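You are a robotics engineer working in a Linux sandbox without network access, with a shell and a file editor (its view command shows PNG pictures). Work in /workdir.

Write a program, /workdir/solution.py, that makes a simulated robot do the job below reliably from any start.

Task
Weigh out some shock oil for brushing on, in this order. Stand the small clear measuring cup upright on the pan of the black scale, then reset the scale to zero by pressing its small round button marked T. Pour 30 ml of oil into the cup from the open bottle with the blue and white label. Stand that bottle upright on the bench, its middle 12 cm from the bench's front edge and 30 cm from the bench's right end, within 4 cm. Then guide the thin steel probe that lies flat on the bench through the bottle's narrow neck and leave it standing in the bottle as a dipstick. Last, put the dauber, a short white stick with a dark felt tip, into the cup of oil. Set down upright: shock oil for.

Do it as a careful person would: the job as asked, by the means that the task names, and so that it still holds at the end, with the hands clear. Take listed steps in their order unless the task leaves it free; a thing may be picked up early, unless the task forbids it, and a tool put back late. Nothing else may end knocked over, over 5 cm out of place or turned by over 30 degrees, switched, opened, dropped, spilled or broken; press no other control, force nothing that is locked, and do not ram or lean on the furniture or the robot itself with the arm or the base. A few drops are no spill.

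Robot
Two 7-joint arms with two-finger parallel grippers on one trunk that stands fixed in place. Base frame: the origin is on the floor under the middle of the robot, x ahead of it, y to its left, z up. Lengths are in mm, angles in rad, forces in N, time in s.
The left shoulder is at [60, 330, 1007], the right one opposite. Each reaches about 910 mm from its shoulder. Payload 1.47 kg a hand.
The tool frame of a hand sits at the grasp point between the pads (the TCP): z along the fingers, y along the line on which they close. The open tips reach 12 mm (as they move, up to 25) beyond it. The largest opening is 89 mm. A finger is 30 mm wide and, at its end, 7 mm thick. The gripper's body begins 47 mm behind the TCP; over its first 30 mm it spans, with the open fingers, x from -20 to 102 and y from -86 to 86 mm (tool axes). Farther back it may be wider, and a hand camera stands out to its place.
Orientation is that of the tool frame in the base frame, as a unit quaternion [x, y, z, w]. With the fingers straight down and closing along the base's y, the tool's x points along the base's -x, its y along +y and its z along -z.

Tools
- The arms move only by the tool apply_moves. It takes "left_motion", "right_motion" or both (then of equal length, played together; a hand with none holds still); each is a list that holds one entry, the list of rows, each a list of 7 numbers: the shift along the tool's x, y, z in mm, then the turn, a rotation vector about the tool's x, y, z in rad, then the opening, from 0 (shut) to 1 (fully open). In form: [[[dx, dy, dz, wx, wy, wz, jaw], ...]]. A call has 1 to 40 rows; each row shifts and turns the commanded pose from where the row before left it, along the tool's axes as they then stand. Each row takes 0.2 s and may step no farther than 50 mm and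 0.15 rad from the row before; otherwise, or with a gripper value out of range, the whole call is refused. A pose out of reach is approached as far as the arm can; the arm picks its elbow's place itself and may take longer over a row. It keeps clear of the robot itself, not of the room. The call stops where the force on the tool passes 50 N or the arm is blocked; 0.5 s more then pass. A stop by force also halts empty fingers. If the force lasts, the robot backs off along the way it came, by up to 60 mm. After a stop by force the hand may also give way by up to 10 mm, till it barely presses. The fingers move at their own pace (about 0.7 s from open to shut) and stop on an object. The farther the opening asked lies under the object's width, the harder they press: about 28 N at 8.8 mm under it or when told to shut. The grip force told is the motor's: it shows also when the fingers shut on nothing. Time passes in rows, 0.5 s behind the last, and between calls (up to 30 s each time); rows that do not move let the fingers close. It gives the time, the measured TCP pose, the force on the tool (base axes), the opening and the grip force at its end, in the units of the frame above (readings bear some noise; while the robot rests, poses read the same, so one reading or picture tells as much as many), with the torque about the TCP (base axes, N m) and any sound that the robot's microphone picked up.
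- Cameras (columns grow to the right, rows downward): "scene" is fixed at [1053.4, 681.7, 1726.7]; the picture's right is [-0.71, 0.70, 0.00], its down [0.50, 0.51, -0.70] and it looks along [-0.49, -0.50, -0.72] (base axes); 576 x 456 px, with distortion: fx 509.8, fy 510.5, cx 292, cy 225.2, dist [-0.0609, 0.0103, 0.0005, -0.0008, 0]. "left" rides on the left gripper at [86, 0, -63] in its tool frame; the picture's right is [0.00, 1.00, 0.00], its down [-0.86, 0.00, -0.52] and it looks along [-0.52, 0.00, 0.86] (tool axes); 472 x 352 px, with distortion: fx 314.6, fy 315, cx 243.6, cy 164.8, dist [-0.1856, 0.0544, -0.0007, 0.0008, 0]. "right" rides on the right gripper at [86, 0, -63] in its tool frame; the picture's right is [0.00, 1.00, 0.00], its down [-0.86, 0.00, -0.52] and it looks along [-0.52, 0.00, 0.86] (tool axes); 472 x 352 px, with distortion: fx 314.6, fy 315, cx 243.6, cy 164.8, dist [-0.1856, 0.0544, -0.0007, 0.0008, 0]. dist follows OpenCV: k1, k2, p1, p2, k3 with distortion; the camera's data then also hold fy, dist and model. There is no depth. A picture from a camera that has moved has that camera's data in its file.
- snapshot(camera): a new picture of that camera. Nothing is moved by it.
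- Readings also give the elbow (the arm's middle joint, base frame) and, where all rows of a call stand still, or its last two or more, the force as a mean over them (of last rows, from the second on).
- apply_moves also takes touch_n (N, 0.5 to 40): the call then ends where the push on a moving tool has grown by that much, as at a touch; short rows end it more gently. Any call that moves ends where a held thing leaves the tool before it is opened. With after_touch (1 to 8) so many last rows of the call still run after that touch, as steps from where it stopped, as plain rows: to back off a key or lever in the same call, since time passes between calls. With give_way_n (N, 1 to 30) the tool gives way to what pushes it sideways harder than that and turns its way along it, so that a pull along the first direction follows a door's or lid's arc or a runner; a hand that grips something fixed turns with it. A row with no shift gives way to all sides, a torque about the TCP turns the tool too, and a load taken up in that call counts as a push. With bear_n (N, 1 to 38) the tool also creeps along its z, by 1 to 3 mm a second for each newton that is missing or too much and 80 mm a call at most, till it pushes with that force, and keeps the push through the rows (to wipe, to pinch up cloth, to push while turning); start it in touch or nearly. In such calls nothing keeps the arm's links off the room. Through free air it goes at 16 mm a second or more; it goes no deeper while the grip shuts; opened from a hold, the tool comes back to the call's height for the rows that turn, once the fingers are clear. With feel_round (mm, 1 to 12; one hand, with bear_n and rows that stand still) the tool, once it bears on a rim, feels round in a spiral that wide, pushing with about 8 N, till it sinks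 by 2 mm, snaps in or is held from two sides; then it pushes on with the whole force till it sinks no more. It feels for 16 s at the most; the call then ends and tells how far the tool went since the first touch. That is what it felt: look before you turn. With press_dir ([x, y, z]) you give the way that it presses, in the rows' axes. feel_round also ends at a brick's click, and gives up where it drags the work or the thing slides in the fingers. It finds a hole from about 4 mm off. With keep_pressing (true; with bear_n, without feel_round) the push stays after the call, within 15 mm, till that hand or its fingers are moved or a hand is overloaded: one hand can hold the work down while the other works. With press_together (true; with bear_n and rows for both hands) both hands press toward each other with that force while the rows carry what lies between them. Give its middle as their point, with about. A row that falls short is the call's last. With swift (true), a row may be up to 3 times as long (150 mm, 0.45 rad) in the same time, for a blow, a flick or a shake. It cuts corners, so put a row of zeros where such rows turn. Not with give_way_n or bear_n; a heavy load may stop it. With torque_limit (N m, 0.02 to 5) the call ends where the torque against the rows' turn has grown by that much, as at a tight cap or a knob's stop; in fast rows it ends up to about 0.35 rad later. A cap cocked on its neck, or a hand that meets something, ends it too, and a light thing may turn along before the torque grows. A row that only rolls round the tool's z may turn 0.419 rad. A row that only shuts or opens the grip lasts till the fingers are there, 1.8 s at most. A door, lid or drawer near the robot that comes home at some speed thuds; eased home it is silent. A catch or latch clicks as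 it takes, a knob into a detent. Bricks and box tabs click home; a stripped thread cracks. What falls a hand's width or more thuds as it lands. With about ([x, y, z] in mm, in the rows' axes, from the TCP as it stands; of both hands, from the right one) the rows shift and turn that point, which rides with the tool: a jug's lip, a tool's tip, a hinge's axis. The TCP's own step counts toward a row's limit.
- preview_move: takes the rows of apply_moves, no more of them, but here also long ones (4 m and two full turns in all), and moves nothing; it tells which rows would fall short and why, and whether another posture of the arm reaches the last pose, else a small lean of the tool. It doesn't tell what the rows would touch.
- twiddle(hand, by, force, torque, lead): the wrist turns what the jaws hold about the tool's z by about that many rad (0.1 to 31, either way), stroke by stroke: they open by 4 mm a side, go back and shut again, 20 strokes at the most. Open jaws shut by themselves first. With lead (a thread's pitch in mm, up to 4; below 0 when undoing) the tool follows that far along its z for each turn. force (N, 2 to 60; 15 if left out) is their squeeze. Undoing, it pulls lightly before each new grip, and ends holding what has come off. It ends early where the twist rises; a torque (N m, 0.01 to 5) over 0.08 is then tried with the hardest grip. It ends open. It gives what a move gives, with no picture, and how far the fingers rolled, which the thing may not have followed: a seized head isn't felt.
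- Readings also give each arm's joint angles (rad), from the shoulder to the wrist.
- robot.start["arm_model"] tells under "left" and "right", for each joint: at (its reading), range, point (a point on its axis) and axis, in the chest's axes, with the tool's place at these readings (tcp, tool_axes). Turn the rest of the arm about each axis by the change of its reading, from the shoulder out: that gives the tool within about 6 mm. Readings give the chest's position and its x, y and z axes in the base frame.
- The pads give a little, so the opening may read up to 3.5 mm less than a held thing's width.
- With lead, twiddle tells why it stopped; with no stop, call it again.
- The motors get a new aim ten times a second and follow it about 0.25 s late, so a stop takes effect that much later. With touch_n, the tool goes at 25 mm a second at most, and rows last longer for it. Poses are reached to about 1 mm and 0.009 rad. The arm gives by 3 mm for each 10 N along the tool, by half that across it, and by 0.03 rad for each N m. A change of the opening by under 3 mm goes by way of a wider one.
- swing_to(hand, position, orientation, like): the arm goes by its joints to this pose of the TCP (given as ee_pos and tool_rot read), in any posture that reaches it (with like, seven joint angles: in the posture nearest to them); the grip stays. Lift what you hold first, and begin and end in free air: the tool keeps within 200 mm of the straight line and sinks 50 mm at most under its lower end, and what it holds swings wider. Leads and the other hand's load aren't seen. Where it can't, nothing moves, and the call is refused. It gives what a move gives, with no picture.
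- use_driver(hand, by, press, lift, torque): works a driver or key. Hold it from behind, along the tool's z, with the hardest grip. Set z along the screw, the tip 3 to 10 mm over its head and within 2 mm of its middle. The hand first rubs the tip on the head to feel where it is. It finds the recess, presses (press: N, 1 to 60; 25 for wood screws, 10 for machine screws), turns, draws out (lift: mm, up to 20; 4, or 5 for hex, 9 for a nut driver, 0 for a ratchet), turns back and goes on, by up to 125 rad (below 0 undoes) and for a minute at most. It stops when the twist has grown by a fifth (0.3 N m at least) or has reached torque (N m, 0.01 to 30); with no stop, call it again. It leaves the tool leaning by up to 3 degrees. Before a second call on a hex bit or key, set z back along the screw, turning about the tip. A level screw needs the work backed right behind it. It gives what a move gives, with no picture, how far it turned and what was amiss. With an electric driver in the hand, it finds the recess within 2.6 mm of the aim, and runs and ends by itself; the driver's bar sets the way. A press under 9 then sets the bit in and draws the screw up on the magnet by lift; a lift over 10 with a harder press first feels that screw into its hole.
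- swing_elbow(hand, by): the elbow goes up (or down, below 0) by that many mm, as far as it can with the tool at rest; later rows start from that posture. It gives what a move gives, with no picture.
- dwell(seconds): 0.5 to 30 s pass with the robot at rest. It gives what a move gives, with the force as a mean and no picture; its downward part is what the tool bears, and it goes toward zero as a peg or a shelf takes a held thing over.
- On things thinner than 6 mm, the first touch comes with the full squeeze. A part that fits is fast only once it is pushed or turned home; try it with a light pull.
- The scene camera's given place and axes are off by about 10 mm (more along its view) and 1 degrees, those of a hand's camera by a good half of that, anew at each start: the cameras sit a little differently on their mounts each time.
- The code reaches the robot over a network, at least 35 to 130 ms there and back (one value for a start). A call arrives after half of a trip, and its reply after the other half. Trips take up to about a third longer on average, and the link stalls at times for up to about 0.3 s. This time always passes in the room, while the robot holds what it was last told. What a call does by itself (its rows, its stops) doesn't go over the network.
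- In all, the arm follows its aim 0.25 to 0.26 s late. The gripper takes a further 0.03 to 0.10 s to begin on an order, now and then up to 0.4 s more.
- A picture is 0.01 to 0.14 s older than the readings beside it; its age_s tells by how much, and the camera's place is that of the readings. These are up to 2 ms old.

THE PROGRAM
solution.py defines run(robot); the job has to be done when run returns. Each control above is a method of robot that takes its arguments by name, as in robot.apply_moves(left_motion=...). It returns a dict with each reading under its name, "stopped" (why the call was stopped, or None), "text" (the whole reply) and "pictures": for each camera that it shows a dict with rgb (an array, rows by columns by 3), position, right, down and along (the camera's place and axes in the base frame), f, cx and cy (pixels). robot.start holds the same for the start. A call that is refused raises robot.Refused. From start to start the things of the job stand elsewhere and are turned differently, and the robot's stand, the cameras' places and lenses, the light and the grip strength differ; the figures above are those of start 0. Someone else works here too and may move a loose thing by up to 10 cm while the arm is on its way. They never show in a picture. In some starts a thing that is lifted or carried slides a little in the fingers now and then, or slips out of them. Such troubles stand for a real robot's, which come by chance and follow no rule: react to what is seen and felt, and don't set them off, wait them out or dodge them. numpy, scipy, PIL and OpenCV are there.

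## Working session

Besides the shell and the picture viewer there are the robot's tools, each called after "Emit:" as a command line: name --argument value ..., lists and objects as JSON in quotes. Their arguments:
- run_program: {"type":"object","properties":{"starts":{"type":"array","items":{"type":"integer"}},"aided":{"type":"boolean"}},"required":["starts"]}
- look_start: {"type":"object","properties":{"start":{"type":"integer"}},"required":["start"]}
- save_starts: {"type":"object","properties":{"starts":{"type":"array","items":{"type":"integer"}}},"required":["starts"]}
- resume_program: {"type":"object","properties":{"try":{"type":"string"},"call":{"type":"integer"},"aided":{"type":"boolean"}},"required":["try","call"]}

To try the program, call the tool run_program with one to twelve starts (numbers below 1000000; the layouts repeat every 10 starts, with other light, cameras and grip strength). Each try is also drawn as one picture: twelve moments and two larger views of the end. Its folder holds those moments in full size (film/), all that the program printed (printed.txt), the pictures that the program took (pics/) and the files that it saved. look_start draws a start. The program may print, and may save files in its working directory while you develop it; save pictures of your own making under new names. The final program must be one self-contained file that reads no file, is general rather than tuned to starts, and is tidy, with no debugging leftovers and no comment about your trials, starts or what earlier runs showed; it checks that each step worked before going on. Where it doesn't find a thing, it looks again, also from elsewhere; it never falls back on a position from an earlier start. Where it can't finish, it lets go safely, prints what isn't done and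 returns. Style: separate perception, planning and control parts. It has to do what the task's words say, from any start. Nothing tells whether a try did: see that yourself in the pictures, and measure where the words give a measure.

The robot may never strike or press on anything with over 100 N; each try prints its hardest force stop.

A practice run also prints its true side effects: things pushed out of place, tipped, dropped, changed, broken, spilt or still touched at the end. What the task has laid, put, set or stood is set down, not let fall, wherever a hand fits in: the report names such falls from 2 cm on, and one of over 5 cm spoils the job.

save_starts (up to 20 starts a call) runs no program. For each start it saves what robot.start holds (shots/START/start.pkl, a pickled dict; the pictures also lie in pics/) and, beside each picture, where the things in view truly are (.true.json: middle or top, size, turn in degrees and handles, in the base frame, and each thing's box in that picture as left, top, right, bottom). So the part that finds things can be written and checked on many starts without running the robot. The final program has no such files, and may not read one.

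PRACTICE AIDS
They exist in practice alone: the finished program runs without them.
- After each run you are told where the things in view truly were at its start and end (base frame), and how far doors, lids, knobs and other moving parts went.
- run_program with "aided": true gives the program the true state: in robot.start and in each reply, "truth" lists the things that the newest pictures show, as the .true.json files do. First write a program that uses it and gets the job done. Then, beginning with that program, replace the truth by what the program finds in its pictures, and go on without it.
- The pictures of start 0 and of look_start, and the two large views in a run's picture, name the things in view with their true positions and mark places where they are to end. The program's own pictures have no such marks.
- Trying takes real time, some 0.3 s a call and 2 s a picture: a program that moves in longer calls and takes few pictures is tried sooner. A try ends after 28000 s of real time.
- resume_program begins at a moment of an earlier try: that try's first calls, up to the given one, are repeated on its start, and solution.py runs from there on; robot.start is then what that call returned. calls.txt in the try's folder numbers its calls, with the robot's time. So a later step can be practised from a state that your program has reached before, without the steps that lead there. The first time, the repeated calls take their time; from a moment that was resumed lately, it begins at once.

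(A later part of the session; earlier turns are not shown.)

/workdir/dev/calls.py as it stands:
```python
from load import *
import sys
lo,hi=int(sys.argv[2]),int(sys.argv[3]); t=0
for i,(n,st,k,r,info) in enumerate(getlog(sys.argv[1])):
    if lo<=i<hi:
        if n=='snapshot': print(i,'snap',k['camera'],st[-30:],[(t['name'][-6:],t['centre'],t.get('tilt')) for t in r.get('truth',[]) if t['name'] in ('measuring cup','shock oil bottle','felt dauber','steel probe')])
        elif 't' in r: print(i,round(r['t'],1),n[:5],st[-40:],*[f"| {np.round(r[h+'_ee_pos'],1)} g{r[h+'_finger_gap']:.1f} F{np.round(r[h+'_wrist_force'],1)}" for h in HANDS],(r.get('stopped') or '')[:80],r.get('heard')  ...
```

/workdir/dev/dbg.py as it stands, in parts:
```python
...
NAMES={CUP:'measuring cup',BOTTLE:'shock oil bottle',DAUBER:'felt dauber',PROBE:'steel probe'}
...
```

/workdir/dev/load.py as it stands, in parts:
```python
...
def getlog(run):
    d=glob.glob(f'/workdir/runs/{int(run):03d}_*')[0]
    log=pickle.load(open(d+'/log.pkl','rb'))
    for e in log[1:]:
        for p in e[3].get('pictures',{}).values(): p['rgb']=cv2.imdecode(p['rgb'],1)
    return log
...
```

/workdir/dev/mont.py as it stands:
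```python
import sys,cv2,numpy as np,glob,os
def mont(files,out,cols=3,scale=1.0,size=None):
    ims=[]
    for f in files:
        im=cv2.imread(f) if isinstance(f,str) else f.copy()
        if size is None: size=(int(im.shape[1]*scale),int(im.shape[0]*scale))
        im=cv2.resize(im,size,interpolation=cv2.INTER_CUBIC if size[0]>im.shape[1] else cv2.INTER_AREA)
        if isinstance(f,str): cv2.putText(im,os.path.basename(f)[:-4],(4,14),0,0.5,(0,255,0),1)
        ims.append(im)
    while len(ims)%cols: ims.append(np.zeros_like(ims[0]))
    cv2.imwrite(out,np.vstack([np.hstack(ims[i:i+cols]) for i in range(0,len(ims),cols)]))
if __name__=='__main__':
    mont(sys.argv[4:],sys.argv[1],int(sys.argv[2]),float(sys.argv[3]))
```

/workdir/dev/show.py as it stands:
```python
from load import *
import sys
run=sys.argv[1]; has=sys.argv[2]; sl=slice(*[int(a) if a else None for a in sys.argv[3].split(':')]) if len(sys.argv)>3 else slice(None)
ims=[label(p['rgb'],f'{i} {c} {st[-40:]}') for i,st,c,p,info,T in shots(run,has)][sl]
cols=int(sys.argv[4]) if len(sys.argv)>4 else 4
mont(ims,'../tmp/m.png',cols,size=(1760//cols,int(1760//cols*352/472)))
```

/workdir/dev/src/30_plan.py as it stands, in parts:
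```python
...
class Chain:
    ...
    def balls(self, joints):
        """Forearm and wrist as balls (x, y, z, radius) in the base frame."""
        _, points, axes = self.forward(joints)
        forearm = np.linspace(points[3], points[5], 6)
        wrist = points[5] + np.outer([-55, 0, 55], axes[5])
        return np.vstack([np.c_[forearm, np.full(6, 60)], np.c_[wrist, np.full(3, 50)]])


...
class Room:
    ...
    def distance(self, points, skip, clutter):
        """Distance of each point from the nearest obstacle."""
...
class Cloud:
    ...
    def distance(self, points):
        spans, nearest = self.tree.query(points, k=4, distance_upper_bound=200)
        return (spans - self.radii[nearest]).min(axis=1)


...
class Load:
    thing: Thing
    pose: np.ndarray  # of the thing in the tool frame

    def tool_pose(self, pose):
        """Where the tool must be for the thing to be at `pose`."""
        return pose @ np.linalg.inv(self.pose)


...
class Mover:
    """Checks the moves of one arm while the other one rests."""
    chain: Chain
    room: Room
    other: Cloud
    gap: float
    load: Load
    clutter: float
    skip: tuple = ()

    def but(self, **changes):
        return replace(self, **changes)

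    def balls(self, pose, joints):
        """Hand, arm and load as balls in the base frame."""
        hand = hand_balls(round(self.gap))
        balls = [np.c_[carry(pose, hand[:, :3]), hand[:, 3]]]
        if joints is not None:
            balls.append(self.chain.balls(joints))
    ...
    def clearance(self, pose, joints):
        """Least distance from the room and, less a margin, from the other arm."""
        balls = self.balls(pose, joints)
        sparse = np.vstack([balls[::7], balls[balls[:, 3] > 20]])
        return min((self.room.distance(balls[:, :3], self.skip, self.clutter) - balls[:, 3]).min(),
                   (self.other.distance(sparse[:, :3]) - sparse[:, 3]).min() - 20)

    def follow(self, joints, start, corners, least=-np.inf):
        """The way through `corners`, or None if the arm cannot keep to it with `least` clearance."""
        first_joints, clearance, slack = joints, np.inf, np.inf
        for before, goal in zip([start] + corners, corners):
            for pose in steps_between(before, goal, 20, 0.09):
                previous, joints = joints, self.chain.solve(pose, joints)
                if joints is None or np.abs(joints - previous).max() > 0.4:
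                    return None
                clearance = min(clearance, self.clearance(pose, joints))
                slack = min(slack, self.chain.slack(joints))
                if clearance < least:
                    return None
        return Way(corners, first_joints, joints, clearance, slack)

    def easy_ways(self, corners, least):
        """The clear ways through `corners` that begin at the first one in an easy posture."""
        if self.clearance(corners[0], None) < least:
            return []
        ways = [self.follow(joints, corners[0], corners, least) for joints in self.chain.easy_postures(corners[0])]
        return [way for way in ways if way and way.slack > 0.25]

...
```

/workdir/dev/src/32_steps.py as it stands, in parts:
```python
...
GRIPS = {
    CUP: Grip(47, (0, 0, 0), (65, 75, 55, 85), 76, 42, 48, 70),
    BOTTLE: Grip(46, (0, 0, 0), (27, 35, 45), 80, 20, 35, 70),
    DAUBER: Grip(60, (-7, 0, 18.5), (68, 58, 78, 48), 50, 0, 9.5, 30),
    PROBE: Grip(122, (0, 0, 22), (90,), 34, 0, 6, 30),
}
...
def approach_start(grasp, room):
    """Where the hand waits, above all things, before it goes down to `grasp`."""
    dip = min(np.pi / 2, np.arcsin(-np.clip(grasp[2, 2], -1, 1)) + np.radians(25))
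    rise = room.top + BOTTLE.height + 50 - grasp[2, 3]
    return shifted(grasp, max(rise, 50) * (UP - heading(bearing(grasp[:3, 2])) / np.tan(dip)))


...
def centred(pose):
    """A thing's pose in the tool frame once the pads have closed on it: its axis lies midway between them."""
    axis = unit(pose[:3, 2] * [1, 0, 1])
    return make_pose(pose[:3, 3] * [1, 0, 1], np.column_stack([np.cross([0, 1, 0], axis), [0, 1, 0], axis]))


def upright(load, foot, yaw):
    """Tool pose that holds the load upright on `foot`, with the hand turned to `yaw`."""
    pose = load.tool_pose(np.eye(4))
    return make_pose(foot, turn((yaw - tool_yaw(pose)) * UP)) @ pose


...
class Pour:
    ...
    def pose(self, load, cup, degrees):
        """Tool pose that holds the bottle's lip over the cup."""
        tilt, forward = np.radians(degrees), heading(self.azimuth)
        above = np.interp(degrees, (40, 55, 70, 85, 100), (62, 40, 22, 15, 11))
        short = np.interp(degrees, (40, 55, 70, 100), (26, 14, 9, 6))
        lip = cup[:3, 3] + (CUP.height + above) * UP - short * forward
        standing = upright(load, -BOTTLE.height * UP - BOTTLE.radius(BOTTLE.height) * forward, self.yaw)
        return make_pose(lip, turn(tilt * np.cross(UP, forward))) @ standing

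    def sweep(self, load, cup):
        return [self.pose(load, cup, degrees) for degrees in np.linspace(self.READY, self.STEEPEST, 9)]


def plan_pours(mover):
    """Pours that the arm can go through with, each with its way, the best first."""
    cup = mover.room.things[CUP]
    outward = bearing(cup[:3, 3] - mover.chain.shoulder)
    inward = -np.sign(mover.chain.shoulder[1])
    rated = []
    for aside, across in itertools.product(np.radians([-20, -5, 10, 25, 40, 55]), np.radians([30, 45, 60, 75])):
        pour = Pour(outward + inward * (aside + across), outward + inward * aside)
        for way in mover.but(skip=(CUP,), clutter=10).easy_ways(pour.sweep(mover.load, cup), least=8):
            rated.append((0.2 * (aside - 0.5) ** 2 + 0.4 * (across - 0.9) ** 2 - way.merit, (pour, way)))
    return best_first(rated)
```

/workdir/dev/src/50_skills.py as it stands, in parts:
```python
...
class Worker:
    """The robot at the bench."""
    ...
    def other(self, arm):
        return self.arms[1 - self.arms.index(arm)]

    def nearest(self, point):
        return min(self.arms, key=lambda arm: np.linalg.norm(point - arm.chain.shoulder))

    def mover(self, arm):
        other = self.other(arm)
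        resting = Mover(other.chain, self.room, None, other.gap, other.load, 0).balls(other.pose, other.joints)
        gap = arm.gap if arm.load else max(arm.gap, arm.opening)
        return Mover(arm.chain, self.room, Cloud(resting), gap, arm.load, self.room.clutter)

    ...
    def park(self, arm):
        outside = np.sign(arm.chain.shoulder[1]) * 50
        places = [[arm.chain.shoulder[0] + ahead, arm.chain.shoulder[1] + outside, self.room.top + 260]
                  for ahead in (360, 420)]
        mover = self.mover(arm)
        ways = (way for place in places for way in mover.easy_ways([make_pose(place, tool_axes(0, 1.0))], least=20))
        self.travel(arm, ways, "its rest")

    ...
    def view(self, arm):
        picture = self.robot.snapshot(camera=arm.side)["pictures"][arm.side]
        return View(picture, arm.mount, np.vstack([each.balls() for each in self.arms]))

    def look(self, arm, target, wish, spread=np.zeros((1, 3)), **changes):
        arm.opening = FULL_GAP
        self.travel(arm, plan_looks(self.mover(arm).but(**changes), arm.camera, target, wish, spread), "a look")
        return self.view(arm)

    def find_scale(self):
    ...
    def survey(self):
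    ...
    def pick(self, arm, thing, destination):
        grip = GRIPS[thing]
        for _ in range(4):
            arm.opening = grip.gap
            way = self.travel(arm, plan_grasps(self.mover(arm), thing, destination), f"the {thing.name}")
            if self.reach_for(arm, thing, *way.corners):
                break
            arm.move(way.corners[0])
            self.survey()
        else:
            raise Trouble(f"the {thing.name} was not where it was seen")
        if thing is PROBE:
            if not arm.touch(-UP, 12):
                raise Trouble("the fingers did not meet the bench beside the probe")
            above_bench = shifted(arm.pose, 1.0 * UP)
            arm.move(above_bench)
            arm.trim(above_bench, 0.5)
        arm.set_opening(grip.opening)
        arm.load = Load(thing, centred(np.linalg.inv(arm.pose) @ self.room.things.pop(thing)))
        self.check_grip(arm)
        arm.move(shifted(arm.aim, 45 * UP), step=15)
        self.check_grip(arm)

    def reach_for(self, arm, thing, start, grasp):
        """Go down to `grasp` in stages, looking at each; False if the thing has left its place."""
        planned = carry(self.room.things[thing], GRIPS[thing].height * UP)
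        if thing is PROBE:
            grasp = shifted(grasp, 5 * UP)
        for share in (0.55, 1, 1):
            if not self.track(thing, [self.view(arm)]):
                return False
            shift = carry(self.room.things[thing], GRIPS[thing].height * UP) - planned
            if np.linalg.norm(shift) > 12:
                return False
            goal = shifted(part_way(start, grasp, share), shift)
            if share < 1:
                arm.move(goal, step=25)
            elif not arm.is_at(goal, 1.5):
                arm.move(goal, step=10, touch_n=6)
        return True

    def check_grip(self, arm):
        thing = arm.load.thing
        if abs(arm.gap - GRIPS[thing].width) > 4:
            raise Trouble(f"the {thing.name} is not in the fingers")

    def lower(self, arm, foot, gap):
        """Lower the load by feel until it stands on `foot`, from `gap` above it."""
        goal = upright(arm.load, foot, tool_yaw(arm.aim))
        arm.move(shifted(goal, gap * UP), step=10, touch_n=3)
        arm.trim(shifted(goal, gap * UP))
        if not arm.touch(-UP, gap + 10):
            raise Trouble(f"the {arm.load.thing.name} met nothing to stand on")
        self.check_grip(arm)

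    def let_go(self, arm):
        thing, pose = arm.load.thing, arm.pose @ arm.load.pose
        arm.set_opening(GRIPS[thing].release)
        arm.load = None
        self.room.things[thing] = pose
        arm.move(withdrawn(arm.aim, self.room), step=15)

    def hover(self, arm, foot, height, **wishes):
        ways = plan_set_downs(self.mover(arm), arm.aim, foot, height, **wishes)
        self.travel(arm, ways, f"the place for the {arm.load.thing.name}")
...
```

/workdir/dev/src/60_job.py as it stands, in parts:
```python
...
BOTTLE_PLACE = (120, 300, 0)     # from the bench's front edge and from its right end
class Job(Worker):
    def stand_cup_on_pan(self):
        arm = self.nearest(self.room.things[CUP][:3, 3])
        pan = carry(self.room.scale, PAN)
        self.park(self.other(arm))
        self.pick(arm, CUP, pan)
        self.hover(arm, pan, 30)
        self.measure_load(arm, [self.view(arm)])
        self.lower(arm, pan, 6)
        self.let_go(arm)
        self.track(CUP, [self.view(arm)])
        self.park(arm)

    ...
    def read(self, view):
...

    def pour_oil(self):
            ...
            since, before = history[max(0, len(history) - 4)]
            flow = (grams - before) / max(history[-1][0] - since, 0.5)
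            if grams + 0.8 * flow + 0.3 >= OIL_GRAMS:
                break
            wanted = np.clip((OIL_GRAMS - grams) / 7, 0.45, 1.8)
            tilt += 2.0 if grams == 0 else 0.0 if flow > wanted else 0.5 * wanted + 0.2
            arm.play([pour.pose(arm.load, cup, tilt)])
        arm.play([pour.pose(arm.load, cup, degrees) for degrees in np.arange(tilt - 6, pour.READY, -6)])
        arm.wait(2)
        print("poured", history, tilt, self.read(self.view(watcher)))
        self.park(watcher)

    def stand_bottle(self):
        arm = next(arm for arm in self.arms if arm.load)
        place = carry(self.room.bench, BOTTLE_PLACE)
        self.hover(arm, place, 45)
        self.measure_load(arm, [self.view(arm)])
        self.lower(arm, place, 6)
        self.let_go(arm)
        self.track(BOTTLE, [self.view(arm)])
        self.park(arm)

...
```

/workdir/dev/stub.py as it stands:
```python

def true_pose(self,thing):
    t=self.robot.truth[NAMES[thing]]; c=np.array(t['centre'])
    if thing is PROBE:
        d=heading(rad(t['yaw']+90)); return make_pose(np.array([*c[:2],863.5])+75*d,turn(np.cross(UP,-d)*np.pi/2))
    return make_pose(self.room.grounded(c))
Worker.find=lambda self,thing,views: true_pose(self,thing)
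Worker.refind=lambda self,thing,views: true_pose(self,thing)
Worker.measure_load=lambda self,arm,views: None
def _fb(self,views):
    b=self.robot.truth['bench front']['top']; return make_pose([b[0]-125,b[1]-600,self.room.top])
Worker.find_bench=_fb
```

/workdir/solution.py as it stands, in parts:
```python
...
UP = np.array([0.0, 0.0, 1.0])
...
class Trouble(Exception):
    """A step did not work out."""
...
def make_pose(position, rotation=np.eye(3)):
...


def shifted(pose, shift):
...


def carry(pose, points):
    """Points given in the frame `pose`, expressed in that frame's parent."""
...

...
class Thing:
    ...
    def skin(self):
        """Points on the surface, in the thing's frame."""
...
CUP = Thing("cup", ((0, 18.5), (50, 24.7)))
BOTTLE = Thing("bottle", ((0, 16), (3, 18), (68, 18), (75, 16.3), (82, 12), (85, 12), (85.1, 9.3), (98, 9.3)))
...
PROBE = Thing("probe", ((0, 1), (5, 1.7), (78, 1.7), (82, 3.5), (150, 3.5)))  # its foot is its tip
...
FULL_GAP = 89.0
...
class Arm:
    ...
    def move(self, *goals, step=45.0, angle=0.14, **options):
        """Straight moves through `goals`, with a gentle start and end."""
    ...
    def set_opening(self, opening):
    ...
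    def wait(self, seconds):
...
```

View /workdir/tmp/m.png

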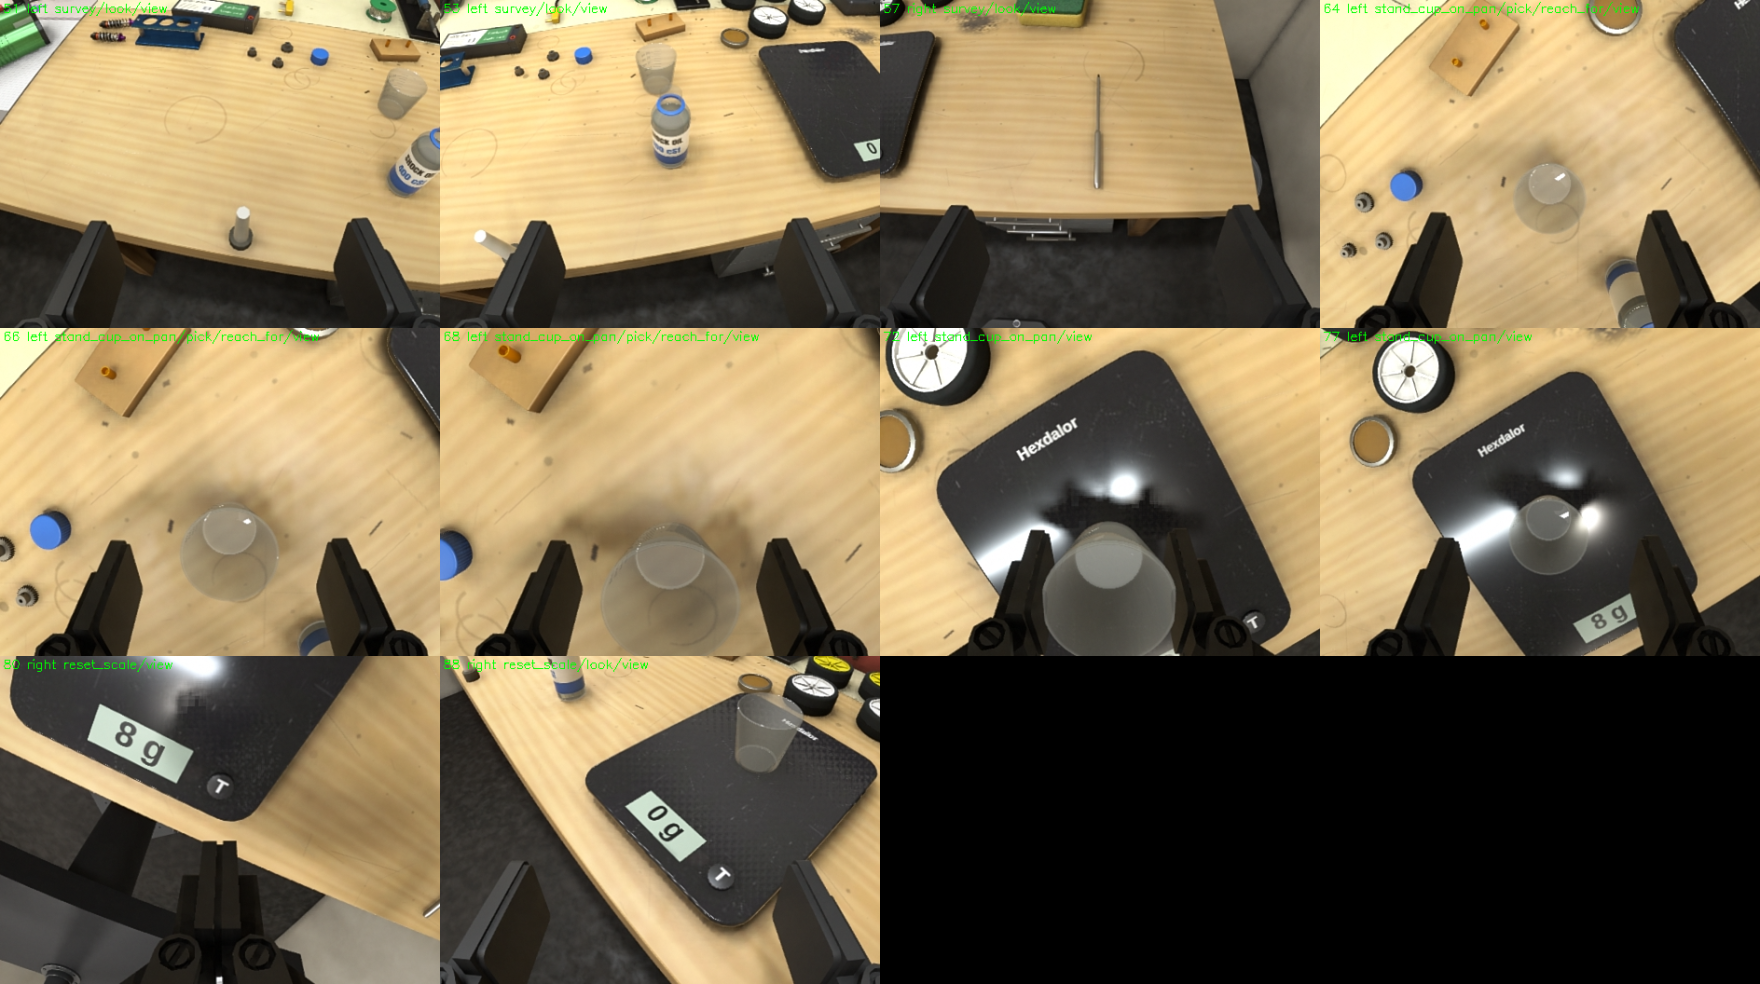

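```bash
cd /workdir/dev; python3 - <<'E'
s=open('src/32_steps.py').read()
s=s.replace("mover.but(skip=(CUP,), clutter=10).easy_ways(pour.sweep(mover.load, cup), least=8)","mover.but(into=(CUP,), clutter=10).easy_ways(pour.sweep(mover.load, cup), least=10)")
s=s.replace("standing = upright(load,","standing = upright(load,")
open('src/32_steps.py','w').write(s)
s=open('src/30_plan.py').read()
s=s.replace('''    skip: tuple = ()

''','''    skip: tuple = ()  # things that the hand may come close to
    into: tuple = ()  # things that only the load may come close to

''')
old=s[s.index("        balls = self.balls(pose, joints)\n        sparse"):s.index("    def follow(")]
s=s.replace(old,'''        balls = self.balls(pose, joints)
        own = len(balls) - (len(self.load.thing.skin()) if self.load else 0)
        sparse = np.vstack([balls[::7], balls[balls[:, 3] > 20]])
        spans = [self.room.distance(balls[:own, :3], self.skip, self.clutter) - balls[:own, 3],
                 self.other.distance(sparse[:, :3]) - sparse[:, 3] - 20]
        if self.load:
            spans.append(self.room.distance(balls[own:, :3], self.skip + self.into, self.clutter))
        return np.concatenate(spans).min()

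''')
s=s.replace('''    pose: np.ndarray  # of the thing in the tool frame
''','''    pose: np.ndarray    # of the thing in the tool frame
    origin: np.ndarray  # the pose that it was taken from
''')
open('src/30_plan.py','w').write(s)
s=open('t_plan.py').read()
s=s.replace("90))@P)","90))@P,P)")
open('t_plan.py','w').write(s)

s=open('src/50_skills.py').read()
s=s.replace('''        arm.load = Load(thing, centred(np.linalg.inv(arm.pose) @ self.room.things.pop(thing)))
''','''        origin = self.room.things.pop(thing)
        arm.load = Load(thing, centred(np.linalg.inv(arm.pose) @ origin), origin)
''')
s=s.replace('''        arm.move(shifted(arm.aim, 45 * UP), step=15)
        self.check_grip(arm)
''','''        arm.move(shifted(arm.aim, 45 * UP), step=15)
        self.check_load(arm)

    def check_load(self, arm, views=None):
        self.check_grip(arm)
        self.measure_load(arm, views or [self.view(arm)])
        grip = GRIPS[arm.load.thing]
        slid = np.linalg.norm(carry(arm.load.pose, grip.height * UP) - grip.pad)
        if slid > 3: print("slid", arm.load.thing.name, round(slid), round(self.readings["t"]))
        if slid > 14:
            raise Trouble(f"the {arm.load.thing.name} has slid in the fingers")

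    def recover(self):
        """After a mishap: put down what is held, lift the hands, and look at everything anew."""
        for arm in self.arms:
            if arm.load and abs(arm.gap - GRIPS[arm.load.thing].width) > 4:
                arm.load = None
                arm.set_opening(FULL_GAP * 0.9)
            if arm.load:
                self.put_back(arm)
            elif arm.pose[2, 3] < self.room.top + 130:
                arm.move(approach_start(arm.aim, self.room), step=20)
        for arm in self.arms:
            self.park(arm)
        self.survey()

    def put_back(self, arm):
        origin = arm.load.origin
        if arm.load.thing is PROBE:
            raise Trouble("probe put back")
        if np.linalg.norm((carry(arm.pose, arm.load.pose[:3, 3]) - origin[:3, 3])[:2]) > 15:
            self.hover(arm, origin[:3, 3], 30)
        height = carry(arm.pose, arm.load.pose[:3, 3])[2] - origin[2, 3]
        self.lower(arm, origin[:3, 3], np.clip(height, 2, 8))
        self.let_go(arm)
''')
open('src/50_skills.py','w').write(s)
s=open('src/60_job.py').read()
s=s.replace("self.measure_load(arm, [self.view(arm)])\n        pours","pours").replace("self.measure_load(arm, [self.view(arm)])","self.check_load(arm)").replace("self.measure_load(","self.check_load(")
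s=s.replace("        self.view(arm)\n        self.hover","        self.hover")
s=s.replace("        self.view(arm)\n        cup =","        self.check_load(arm)\n        cup =")
s=s.replace("""        arm.wait(2)
""","""        arm.wait(2)
        self.check_load(arm)
""")
s=s.replace("history, tilt,","[g for t,g in history], round(tilt),")
s=s.replace("""        arm = next(arm for arm in self.arms if arm.load)
        place = carry(self.room.bench, BOTTLE_PLACE)
""","""        place = carry(self.room.bench, BOTTLE_PLACE)
        arm = next((arm for arm in self.arms if arm.load), None)
        if arm is None:
            arm = self.nearest(self.room.things[BOTTLE][:3, 3])
            self.pick(arm, BOTTLE, place)
""")
s=s.replace("""        step()
""","""        for attempt in range(3):
            try:
                step()
                break
            except Trouble as trouble:
                print(step.__name__, trouble, round(job.readings["t"]))
                if attempt == 2:
                    return
                job.recover()
""")
open('src/60_job.py','w').write(s)
s=open('stub.py').read()
s=s.replace("Worker.measure_load=lambda self,arm,views: None","""def _ml(self,arm,views):
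    L=arm.load; t=self.robot.truth[NAMES[L.thing]]; c=carry(np.linalg.inv(arm.pose),t['centre'])
    L.pose=make_pose(c*[1,0,1]-L.pose[:3,2]*L.thing.height/2,L.pose[:3,:3])
    tilt=np.degrees(np.arccos(np.clip((arm.pose@L.pose)[2,2],-1,1)))
    if abs(tilt-t['tilt'])>3: print('turned',L.thing.name,round(tilt),t['tilt'])
Worker.measure_load=_ml""")
open('stub.py','w').write(s)
E
python3 t_plan.py | cut -c1-600 | sed 's/.*| bottle/bottle/; s/| probe.*//'; cat src/*.py dbg.py stub.py > ../solution.py
```

```text
bottle: n45 (-25, 27) c26 s1.00  pour -40,-85 k4 s1.00 c12 -> (-44, 27) k0 l1 s1.00 
bottle: n33 (12, 27) c26 s1.00  pour -49,-79 k0 s1.00 c13 -> (-39, 27) k0 l1 s1.00 
bottle: n27 (-11, 27) c26 s1.00  pour -68,-98 k0 s1.00 c13 -> (-42, 27) k0 l1 s1.00 
bottle: n24 (67, 27) c26 s1.00  pour -55,-85 k0 s1.00 c13 -> (-44, 27) k0 l1 s1.00 
bottle: n39 (-6, 27) c26 s1.00  pour -49,-79 k0 s1.00 c13 -> (-39, 27) k0 l1 s1.00 
bottle: n27 (-7, 27) c26 s1.00  pour -49,-79 k0 s1.00 c13 -> (-39, 27) k0 l1 s1.00 
bottle: n27 (-7, 27) c26 s1.00  pour -51,-96 k0 s1.00 c12 -> (-40, 27) k0 l1 s1.00 
bottle: n22 (-41, 27) c26 s1.00  pour -68,-98 k0 s1.00 c13 -> (-42, 27) k0 l1 s1.00 
bottle: n24 (-18, 27) c26 s1.00  pour -62,-92 k0 s1.00 c13 -> (-37, 27) k0 l1 s1.00 
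bottle: n39 (-6, 27) c26 s1.00  pour -49,-79 k0 s1.00 c13 -> (-39, 27) k0 l1 s1.00 
```

Emit:
run_program --starts '[0,1]' --aided true

```text
start 0: the program ran to its end; ended at 332 s after 242 calls; force stops 0; side effects: probe is still touched; picture: runs/009_start0/film.png
truly, at the start (base frame, mm): measuring cup middle [692.0, 233.0, 885.0], turned 98.0 degrees; kitchen scale pan top [638.0, 0.0, 878.0], turned -90.0 degrees; kitchen scale tare button middle [534.0, -55.0, 879.0], slid to -0.0 (shut 0.0, open 2.0); shock oil bottle middle [581.0, 236.0, 909.0], turned -122.0 degrees; bench front top [605.0, 100.0, 860.0], turned -90.0 degrees; steel probe middle [575.0, -320.0, 863.0], turned -90.0 degrees; shock oil top [581.0, 236.0, 864.0], turned -122.0 degrees; felt dauber middle [492.0, 402.0, 895.0], turned -155.0 degrees; kitchen scale middle [620.0, 0.0, 869.0], turned -90.0 degrees
truly, at the end (base frame, mm): measuring cup middle [638.0, 1.0, 903.0], turned 107.0 degrees; kitchen scale pan top [638.0, 0.0, 878.0], turned -90.0 degrees; kitchen scale tare button middle [534.0, -55.0, 879.0], slid to -0.0 (shut 0.0, open 2.0); shock oil bottle middle [602.0, -201.0, 909.0], turned -134.0 degrees; bench front top [605.0, 100.0, 860.0], turned -90.0 degrees; steel probe middle [601.0, -200.0, 1063.0], turned -179.0 degrees; shock oil top [602.0, -201.0, 864.0], turned -134.0 degrees; felt dauber middle [492.0, 402.0, 895.0], turned -155.0 degrees; steering wheel of the transmitter middle [811.0, -218.0, 1016.0], turned to -0.0 degrees (shut 0.0, open 35.0); kitchen scale middle [620.0, 0.0, 869.0], turned -90.0 degrees; transmitter switch middle [822.0, -161.0, 1000.0], slid to 0.0 (shut 0.0, open 8.0); throttle trigger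 middle [850.0, -217.0, 964.0], slid to -0.0 (shut 0.0, open 12.0); radio transmitter middle [850.0, -197.0, 976.0], turned -90.0 degrees; sponge middle [770.0, -253.0, 876.0]; battery hatch middle [848.0, -227.0, 887.0], turned to -0.0 degrees (shut 0.0, open 150.0); tin of tyre dressing middle [770.0, 100.0, 864.0], turned -90.0 degrees
truly, parts that move: kitchen scale tare button slides from 0 (shut) to 2 (open) mm: -0 at the start, -0 to 1.4 on the way, -0 at the end; steering wheel of the transmitter turns from 0 (shut) to 35 (open) degrees: -0 at the start, -0 to -0 on the way, -0 at the end; transmitter switch slides from 0 (shut) to 8 (open) mm: 0 at the start, 0 to 0 on the way, 0 at the end; battery hatch turns from 0 (shut) to 150 (open) degrees: -0 at the start, -0 to -0 on the way, -0 at the end; throttle trigger slides from 0 (shut) to 12 (open) mm: -0 at the start, -0 to -0 on the way, -0 at the end
poured [0, 0, 0, 0, 0, 0, 0, 0, 0, 2, 4, 6, 7, 9, 10, 12, 14, 16, 18, 20, 21, 22, 23, 24, 24, 24, 25, 25, 26, 27, 27, 28, 28, 28, 29] 88 29
stand_bottle the left arm has no clear way to the place for the bottle 217
slid bottle 6 283
^^^^^^^^^^^^^^
  File "solution.py", line 978, in travel
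    arm.swing(leg.pose, leg.joints)
    ~~~~~~~~~^^^^^^^^^^^^^^^^^^^^^^
  File "solution.py", line 918, in swing
    reply = self.robot.swing_to(hand=self.side, position=pose[:3, 3].tolist(), like=joints.tolist(),
                                orientation=Rotation.from_matrix(pose[:3, :3]).as_quat().tolist())
  File "solution.py", line 1321, in g
    r=f(**k); s._take(r); fr=sys._getframe(1); st=[]
           ~~~~~~~~~~~~^^
Refused: it found no way there; nothing moved

t 332 calls 242

start 1: the program ran to its end; ended at 293 s after 241 calls; force stops 0; side effects: probe is still touched; picture: runs/009_start1/film.png
truly, at the start (base frame, mm): measuring cup middle [724.0, 264.0, 885.0], turned 153.0 degrees; kitchen scale pan top [688.0, 50.0, 878.0], turned -90.0 degrees; kitchen scale tare button middle [584.0, -5.0, 879.0], slid to -0.0 (shut 0.0, open 2.0); shock oil bottle middle [646.0, 298.0, 909.0], turned 146.0 degrees; bench front top [655.0, 150.0, 860.0], turned -90.0 degrees; steel probe middle [626.0, -270.0, 863.0], turned -90.0 degrees; shock oil top [646.0, 298.0, 864.0], turned 146.0 degrees; felt dauber middle [603.0, 405.0, 895.0], turned 143.0 degrees
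truly, at the end (base frame, mm): measuring cup middle [687.0, 50.0, 903.0], turned 134.0 degrees; kitchen scale pan top [688.0, 50.0, 878.0], turned -90.0 degrees; kitchen scale tare button middle [584.0, -5.0, 879.0], slid to -0.0 (shut 0.0, open 2.0); shock oil bottle middle [651.0, -150.0, 909.0], turned 95.0 degrees; bench front top [655.0, 150.0, 860.0], turned -90.0 degrees; steel probe middle [651.0, -148.0, 1062.0], turned -161.0 degrees; shock oil top [651.0, -150.0, 864.0], turned 95.0 degrees; felt dauber middle [603.0, 405.0, 895.0], turned 143.0 degrees; steering wheel of the transmitter middle [861.0, -168.0, 1016.0], turned to -0.0 degrees (shut 0.0, open 35.0); kitchen scale middle [670.0, 50.0, 869.0], turned -90.0 degrees; transmitter switch middle [872.0, -111.0, 1000.0], slid to 0.0 (shut 0.0, open 8.0); throttle trigger middle [900.0, -167.0, 964.0], slid to -0.0 (shut 0.0, open 12.0); radio transmitter middle [900.0, -147.0, 976.0], turned -90.0 degrees; sponge middle [820.0, -203.0, 876.0]; battery hatch middle [898.0, -176.0, 887.0], turned to -0.0 degrees (shut 0.0, open 150.0); spare wheel middle [876.0, -3.0, 873.0], turned -50.0 degrees
truly, parts that move: kitchen scale tare button slides from 0 (shut) to 2 (open) mm: -0 at the start, -0 to 1.4 on the way, -0 at the end; steering wheel of the transmitter turns from 0 (shut) to 35 (open) degrees: -0 at the start, -0 to -0 on the way, -0 at the end; transmitter switch slides from 0 (shut) to 8 (open) mm: 0 at the start, 0 to 0 on the way, 0 at the end; battery hatch turns from 0 (shut) to 150 (open) degrees: -0 at the start, -0 to -0 on the way, -0 at the end; throttle trigger slides from 0 (shut) to 12 (open) mm: -0 at the start, -0 to -0 on the way, -0 at the end
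poured [0, 0, 0, 0, 0, 0, 0, 0, 0, 0, 3, 4, 7, 9, 10, 11, 12, 13, 15, 17, 18, 20, 21, 21, 22, 23, 24, 25, 26, 26, 26, 26, 26, 26, 26, 26, 26, 26, 26, 26, 26, 26, 26, 26, 26, 27, 31] 96 34
^^^^^^^^^^^^^^
  File "solution.py", line 978, in travel
    arm.swing(leg.pose, leg.joints)
    ~~~~~~~~~^^^^^^^^^^^^^^^^^^^^^^
  File "solution.py", line 918, in swing
    reply = self.robot.swing_to(hand=self.side, position=pose[:3, 3].tolist(), like=joints.tolist(),
                                orientation=Rotation.from_matrix(pose[:3, :3]).as_quat().tolist())
  File "solution.py", line 1321, in g
    r=f(**k); s._take(r); fr=sys._getframe(1); st=[]
           ~~~~~~~~~~~~^^
Refused: it found no way there; nothing moved

t 293 calls 241
```

```bash
cd /workdir/dev; python3 - <<'E'
s=open('load.py').read()
s=s.replace("""    d=glob.glob(f'/workdir/runs/{int(run):03d}_*')[0]""","""    a,_,b=str(run).partition('.'); d=glob.glob(f'/workdir/runs/{int(a):03d}_'+(f'start{b}' if b else '*'))[0]""")
open('load.py','w').write(s)
E
python3 show.py 9.1 pour_oil -24: 6; python3 calls.py 9.1 165 215 | grep -v snap| cut -c1-120; python3 calls.py 9.1 165 215 | grep snap| cut -c1-140
```

```text
165 204.2 apply pour_oil/play | [721.1  99.6 950.5] g34.5 F[ 0.2  0.6 -1.1] | [525.5 -18.7 946.3] g89.1 F[-0.4  0.7 -0.3
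167 205.1 apply pour_oil/play | [721.1  99.6 950.5] g34.5 F[ 0.1 -0.7 -0.2] | [525.5 -18.7 946.3] g89.1 F[-0.2  0.3  0.6
169 206.0 apply pour_oil/play | [721.1  99.7 950.5] g34.5 F[ 0.1  0.5 -1.3] | [525.5 -18.7 946.3] g89.1 F[-0.1  0.3  0.7
171 206.9 apply pour_oil/play | [720.9  99.6 951.6] g34.5 F[ 0.3 -1.3 -0.7] | [525.5 -18.7 946.2] g89.1 F[-1.  -1.  -0.2
173 207.9 apply pour_oil/play | [720.9  99.6 951.6] g34.5 F[ 0.5 -0.6 -0.9] | [525.5 -18.7 946.3] g89.1 F[1.5 0.4 0. ]  
175 208.8 apply pour_oil/play | [721.2 100.1 951.4] g34.5 F[-0.2  1.2  0.2] | [525.5 -18.7 946.3] g89.1 F[-0.3  0.1  0. 
177 209.8 apply pour_oil/play | [721.1  99.3 952.4] g34.5 F[0.9 0.3 0.5] | [525.5 -18.7 946.3] g89.1 F[ 0.1 -0.4 -0.6]  
179 210.7 apply pour_oil/play | [721.1  99.3 952.3] g34.5 F[ 0.3  0.5 -1.2] | [525.5 -18.7 946.3] g89.1 F[-0.6 -0.2  0.1
181 211.6 apply pour_oil/play | [721.1  99.2 952.1] g34.5 F[-0.8 -0.5 -0.6] | [525.5 -18.7 946.3] g89.1 F[-0.2  0.5 -1.1
183 212.6 apply pour_oil/play | [721.1  99.1 953.2] g34.5 F[-0.1  0.1 -0.6] | [525.5 -18.7 946.3] g89.1 F[ 0.  -0.8 -0.1
185 213.5 apply pour_oil/play | [721.2  99.1 953.1] g34.5 F[-0.5  0.3  0.2] | [525.5 -18.7 946.3] g89.1 F[-0.6 -0.2 -0.2
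187 214.4 apply pour_oil/play | [720.7 100.  952.7] g34.5 F[-0.6  0.1 -0.1] | [525.5 -18.7 946.3] g89.1 F[-0.3  0.4  0.1
189 215.4 apply pour_oil/play | [720.6 100.  952.4] g34.5 F[ 0.1  0.5 -1.5] | [525.5 -18.7 946.3] g89.1 F[-0.6 -0.7 -0.1
191 216.3 apply pour_oil/play | [720.4  98.6 953.5] g34.5 F[ 1.2 -0.6 -0.7] | [525.5 -18.7 946.3] g89.1 F[ 0.   0.3 -0.5
193 217.2 apply pour_oil/play | [720.5  98.7 953.3] g34.5 F[-0.5 -0.2 -0.6] | [525.5 -18.7 946.3] g89.1 F[0.7 0.3 0.5]  
195 218.2 apply pour_oil/play | [720.2  97.7 953.3] g34.5 F[-0.2 -0.1 -0.5] | [525.5 -18.7 946.3] g89.1 F[-0.8  0.1 -0.6
197 219.1 apply pour_oil/play | [720.1  97.7 953.5] g34.5 F[-0.2  0.1  0.4] | [525.5 -18.7 946.3] g89.1 F[ 0.2  0.3 -0.5
199 220.1 apply pour_oil/play | [720.1  97.8 954.1] g34.5 F[-0.5  0.9 -1.5] | [525.5 -18.7 946.3] g89.1 F[ 0.7  0.  -0.1
201 221.0 apply pour_oil/play | [720.3  97.9 955.1] g34.5 F[-0.1 -0.1 -0.5] | [525.5 -18.7 946.3] g89.1 F[-0.1  0.  -0.3
203 224.3 apply pour_oil/play | [725.4 104.6 954.5] g34.5 F[-0.1 -0.4  0. ] | [525.5 -18.7 946.3] g89.1 F[-0.3  0.  -0.7
204 226.9 dwell pour_oil/wait | [725.6 104.9 954.6] g34.5 F[-0.3  0.6 -0.1] | [525.5 -18.7 946.3] g89.1 F[ 0.  -0.4 -0.5
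207 229.3 apply pour_oil/park/travel/move/play | [725.5 104.9 954.6] g34.5 F[-0.7  0.  -0.8] | [ 525.2  -18.6 1059.7] g8
208 232.0 swing pour_oil/park/travel/swing | [725.7 104.8 954.3] g34.5 F[ 0.1  0.8 -1.1] | [ 419.6 -379.5 1140.6] g89.1 
209 233.2 apply pour_oil/park/travel/move/play | [725.7 105.  954.4] g34.5 F[-0.3  1.6  0. ] | [ 420.8 -378.8 1120.7] g8
210 238.9 apply stand_bottle/hover/travel/move/play | [ 649.8 -150.1  949.6] g34.5 F[-0.1 -0.1  0.2] | [ 421.  -378.8 11
212 242.3 apply stand_bottle/lower/move/play | [ 651.2 -150.2  911.7] g34.5 F[-0.4 -0.7 -0.5] | [ 420.9 -378.8 1121. ] g
213 243.0 apply stand_bottle/lower/trim/play | [ 650.3 -149.6  911.4] g34.5 F[ 0.5  0.  -1.2] | [ 420.9 -378.8 1121. ] g
214 245.4 apply stand_bottle/lower/touch/play | [ 650.2 -149.8  905.7] g34.5 F[0.5 0.6 0.6] | [ 420.9 -378.8 1121. ] g89
166 snap right pour_oil/view [('ng cup', [687.0, 50.0, 903.0], 0), ('bottle', [719.0, 97.0, 951.0], 89), (' probe', [626.0, -270.0, 863.0], 
168 snap right pour_oil/view [('ng cup', [687.0, 50.0, 903.0], 0), ('bottle', [719.0, 97.0, 951.0], 89), (' probe', [626.0, -270.0, 863.0], 
170 snap right pour_oil/view [('ng cup', [687.0, 50.0, 903.0], 0), ('bottle', [719.0, 97.0, 951.0], 89), (' probe', [626.0, -270.0, 863.0], 
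172 snap right pour_oil/view [('ng cup', [687.0, 50.0, 903.0], 0), ('bottle', [719.0, 97.0, 952.0], 89), (' probe', [626.0, -270.0, 863.0], 
174 snap right pour_oil/view [('ng cup', [687.0, 50.0, 903.0], 0), ('bottle', [719.0, 97.0, 952.0], 89), (' probe', [626.0, -270.0, 863.0], 
176 snap right pour_oil/view [('ng cup', [687.0, 50.0, 903.0], 0), ('bottle', [719.0, 97.0, 951.0], 90), (' probe', [626.0, -270.0, 863.0], 
178 snap right pour_oil/view [('ng cup', [687.0, 50.0, 903.0], 0), ('bottle', [719.0, 96.0, 952.0], 90), (' probe', [626.0, -270.0, 863.0], 
180 snap right pour_oil/view [('ng cup', [687.0, 50.0, 903.0], 0), ('bottle', [719.0, 96.0, 952.0], 91), (' probe', [626.0, -270.0, 863.0], 
182 snap right pour_oil/view [('ng cup', [687.0, 50.0, 903.0], 0), ('bottle', [719.0, 96.0, 952.0], 91), (' probe', [626.0, -270.0, 863.0], 
184 snap right pour_oil/view [('ng cup', [687.0, 50.0, 903.0], 0), ('bottle', [719.0, 96.0, 953.0], 92), (' probe', [626.0, -270.0, 863.0], 
186 snap right pour_oil/view [('ng cup', [687.0, 50.0, 903.0], 0), ('bottle', [719.0, 96.0, 953.0], 92), (' probe', [626.0, -270.0, 863.0], 
188 snap right pour_oil/view [('ng cup', [687.0, 50.0, 903.0], 0), ('bottle', [719.0, 97.0, 953.0], 92), (' probe', [626.0, -270.0, 863.0], 
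190 snap right pour_oil/view [('ng cup', [687.0, 50.0, 903.0], 0), ('bottle', [719.0, 97.0, 952.0], 93), (' probe', [626.0, -270.0, 863.0], 
192 snap right pour_oil/view [('ng cup', [687.0, 50.0, 903.0], 0), ('bottle', [718.0, 96.0, 953.0], 93), (' probe', [626.0, -270.0, 863.0], 
194 snap right pour_oil/view [('ng cup', [687.0, 50.0, 903.0], 0), ('bottle', [719.0, 96.0, 953.0], 94), (' probe', [626.0, -270.0, 863.0], 
196 snap right pour_oil/view [('ng cup', [687.0, 50.0, 903.0], 0), ('bottle', [718.0, 95.0, 953.0], 94), (' probe', [626.0, -270.0, 863.0], 
198 snap right pour_oil/view [('ng cup', [687.0, 50.0, 903.0], 0), ('bottle', [718.0, 95.0, 953.0], 94), (' probe', [626.0, -270.0, 863.0], 
200 snap right pour_oil/view [('ng cup', [687.0, 50.0, 903.0], 0), ('bottle', [718.0, 95.0, 954.0], 95), (' probe', [626.0, -270.0, 863.0], 
202 snap right pour_oil/view [('ng cup', [687.0, 50.0, 903.0], 0), ('bottle', [718.0, 95.0, 955.0], 96), (' probe', [626.0, -270.0, 863.0], 
205 snap left pour_oil/check_load/view [('ng cup', [687.0, 50.0, 903.0], 0), ('bottle', [724.0, 103.0, 957.0], 41), (' probe', [626.0, -270.
206 snap right pour_oil/view [('ng cup', [687.0, 50.0, 903.0], 0), ('bottle', [724.0, 103.0, 957.0], 41), (' probe', [626.0, -270.0, 863.0],
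211 snap left stand_bottle/check_load/view [('ng cup', [687.0, 50.0, 903.0], 0), ('bottle', [650.0, -150.0, 953.0], 0), (' probe', [626.0, -
```

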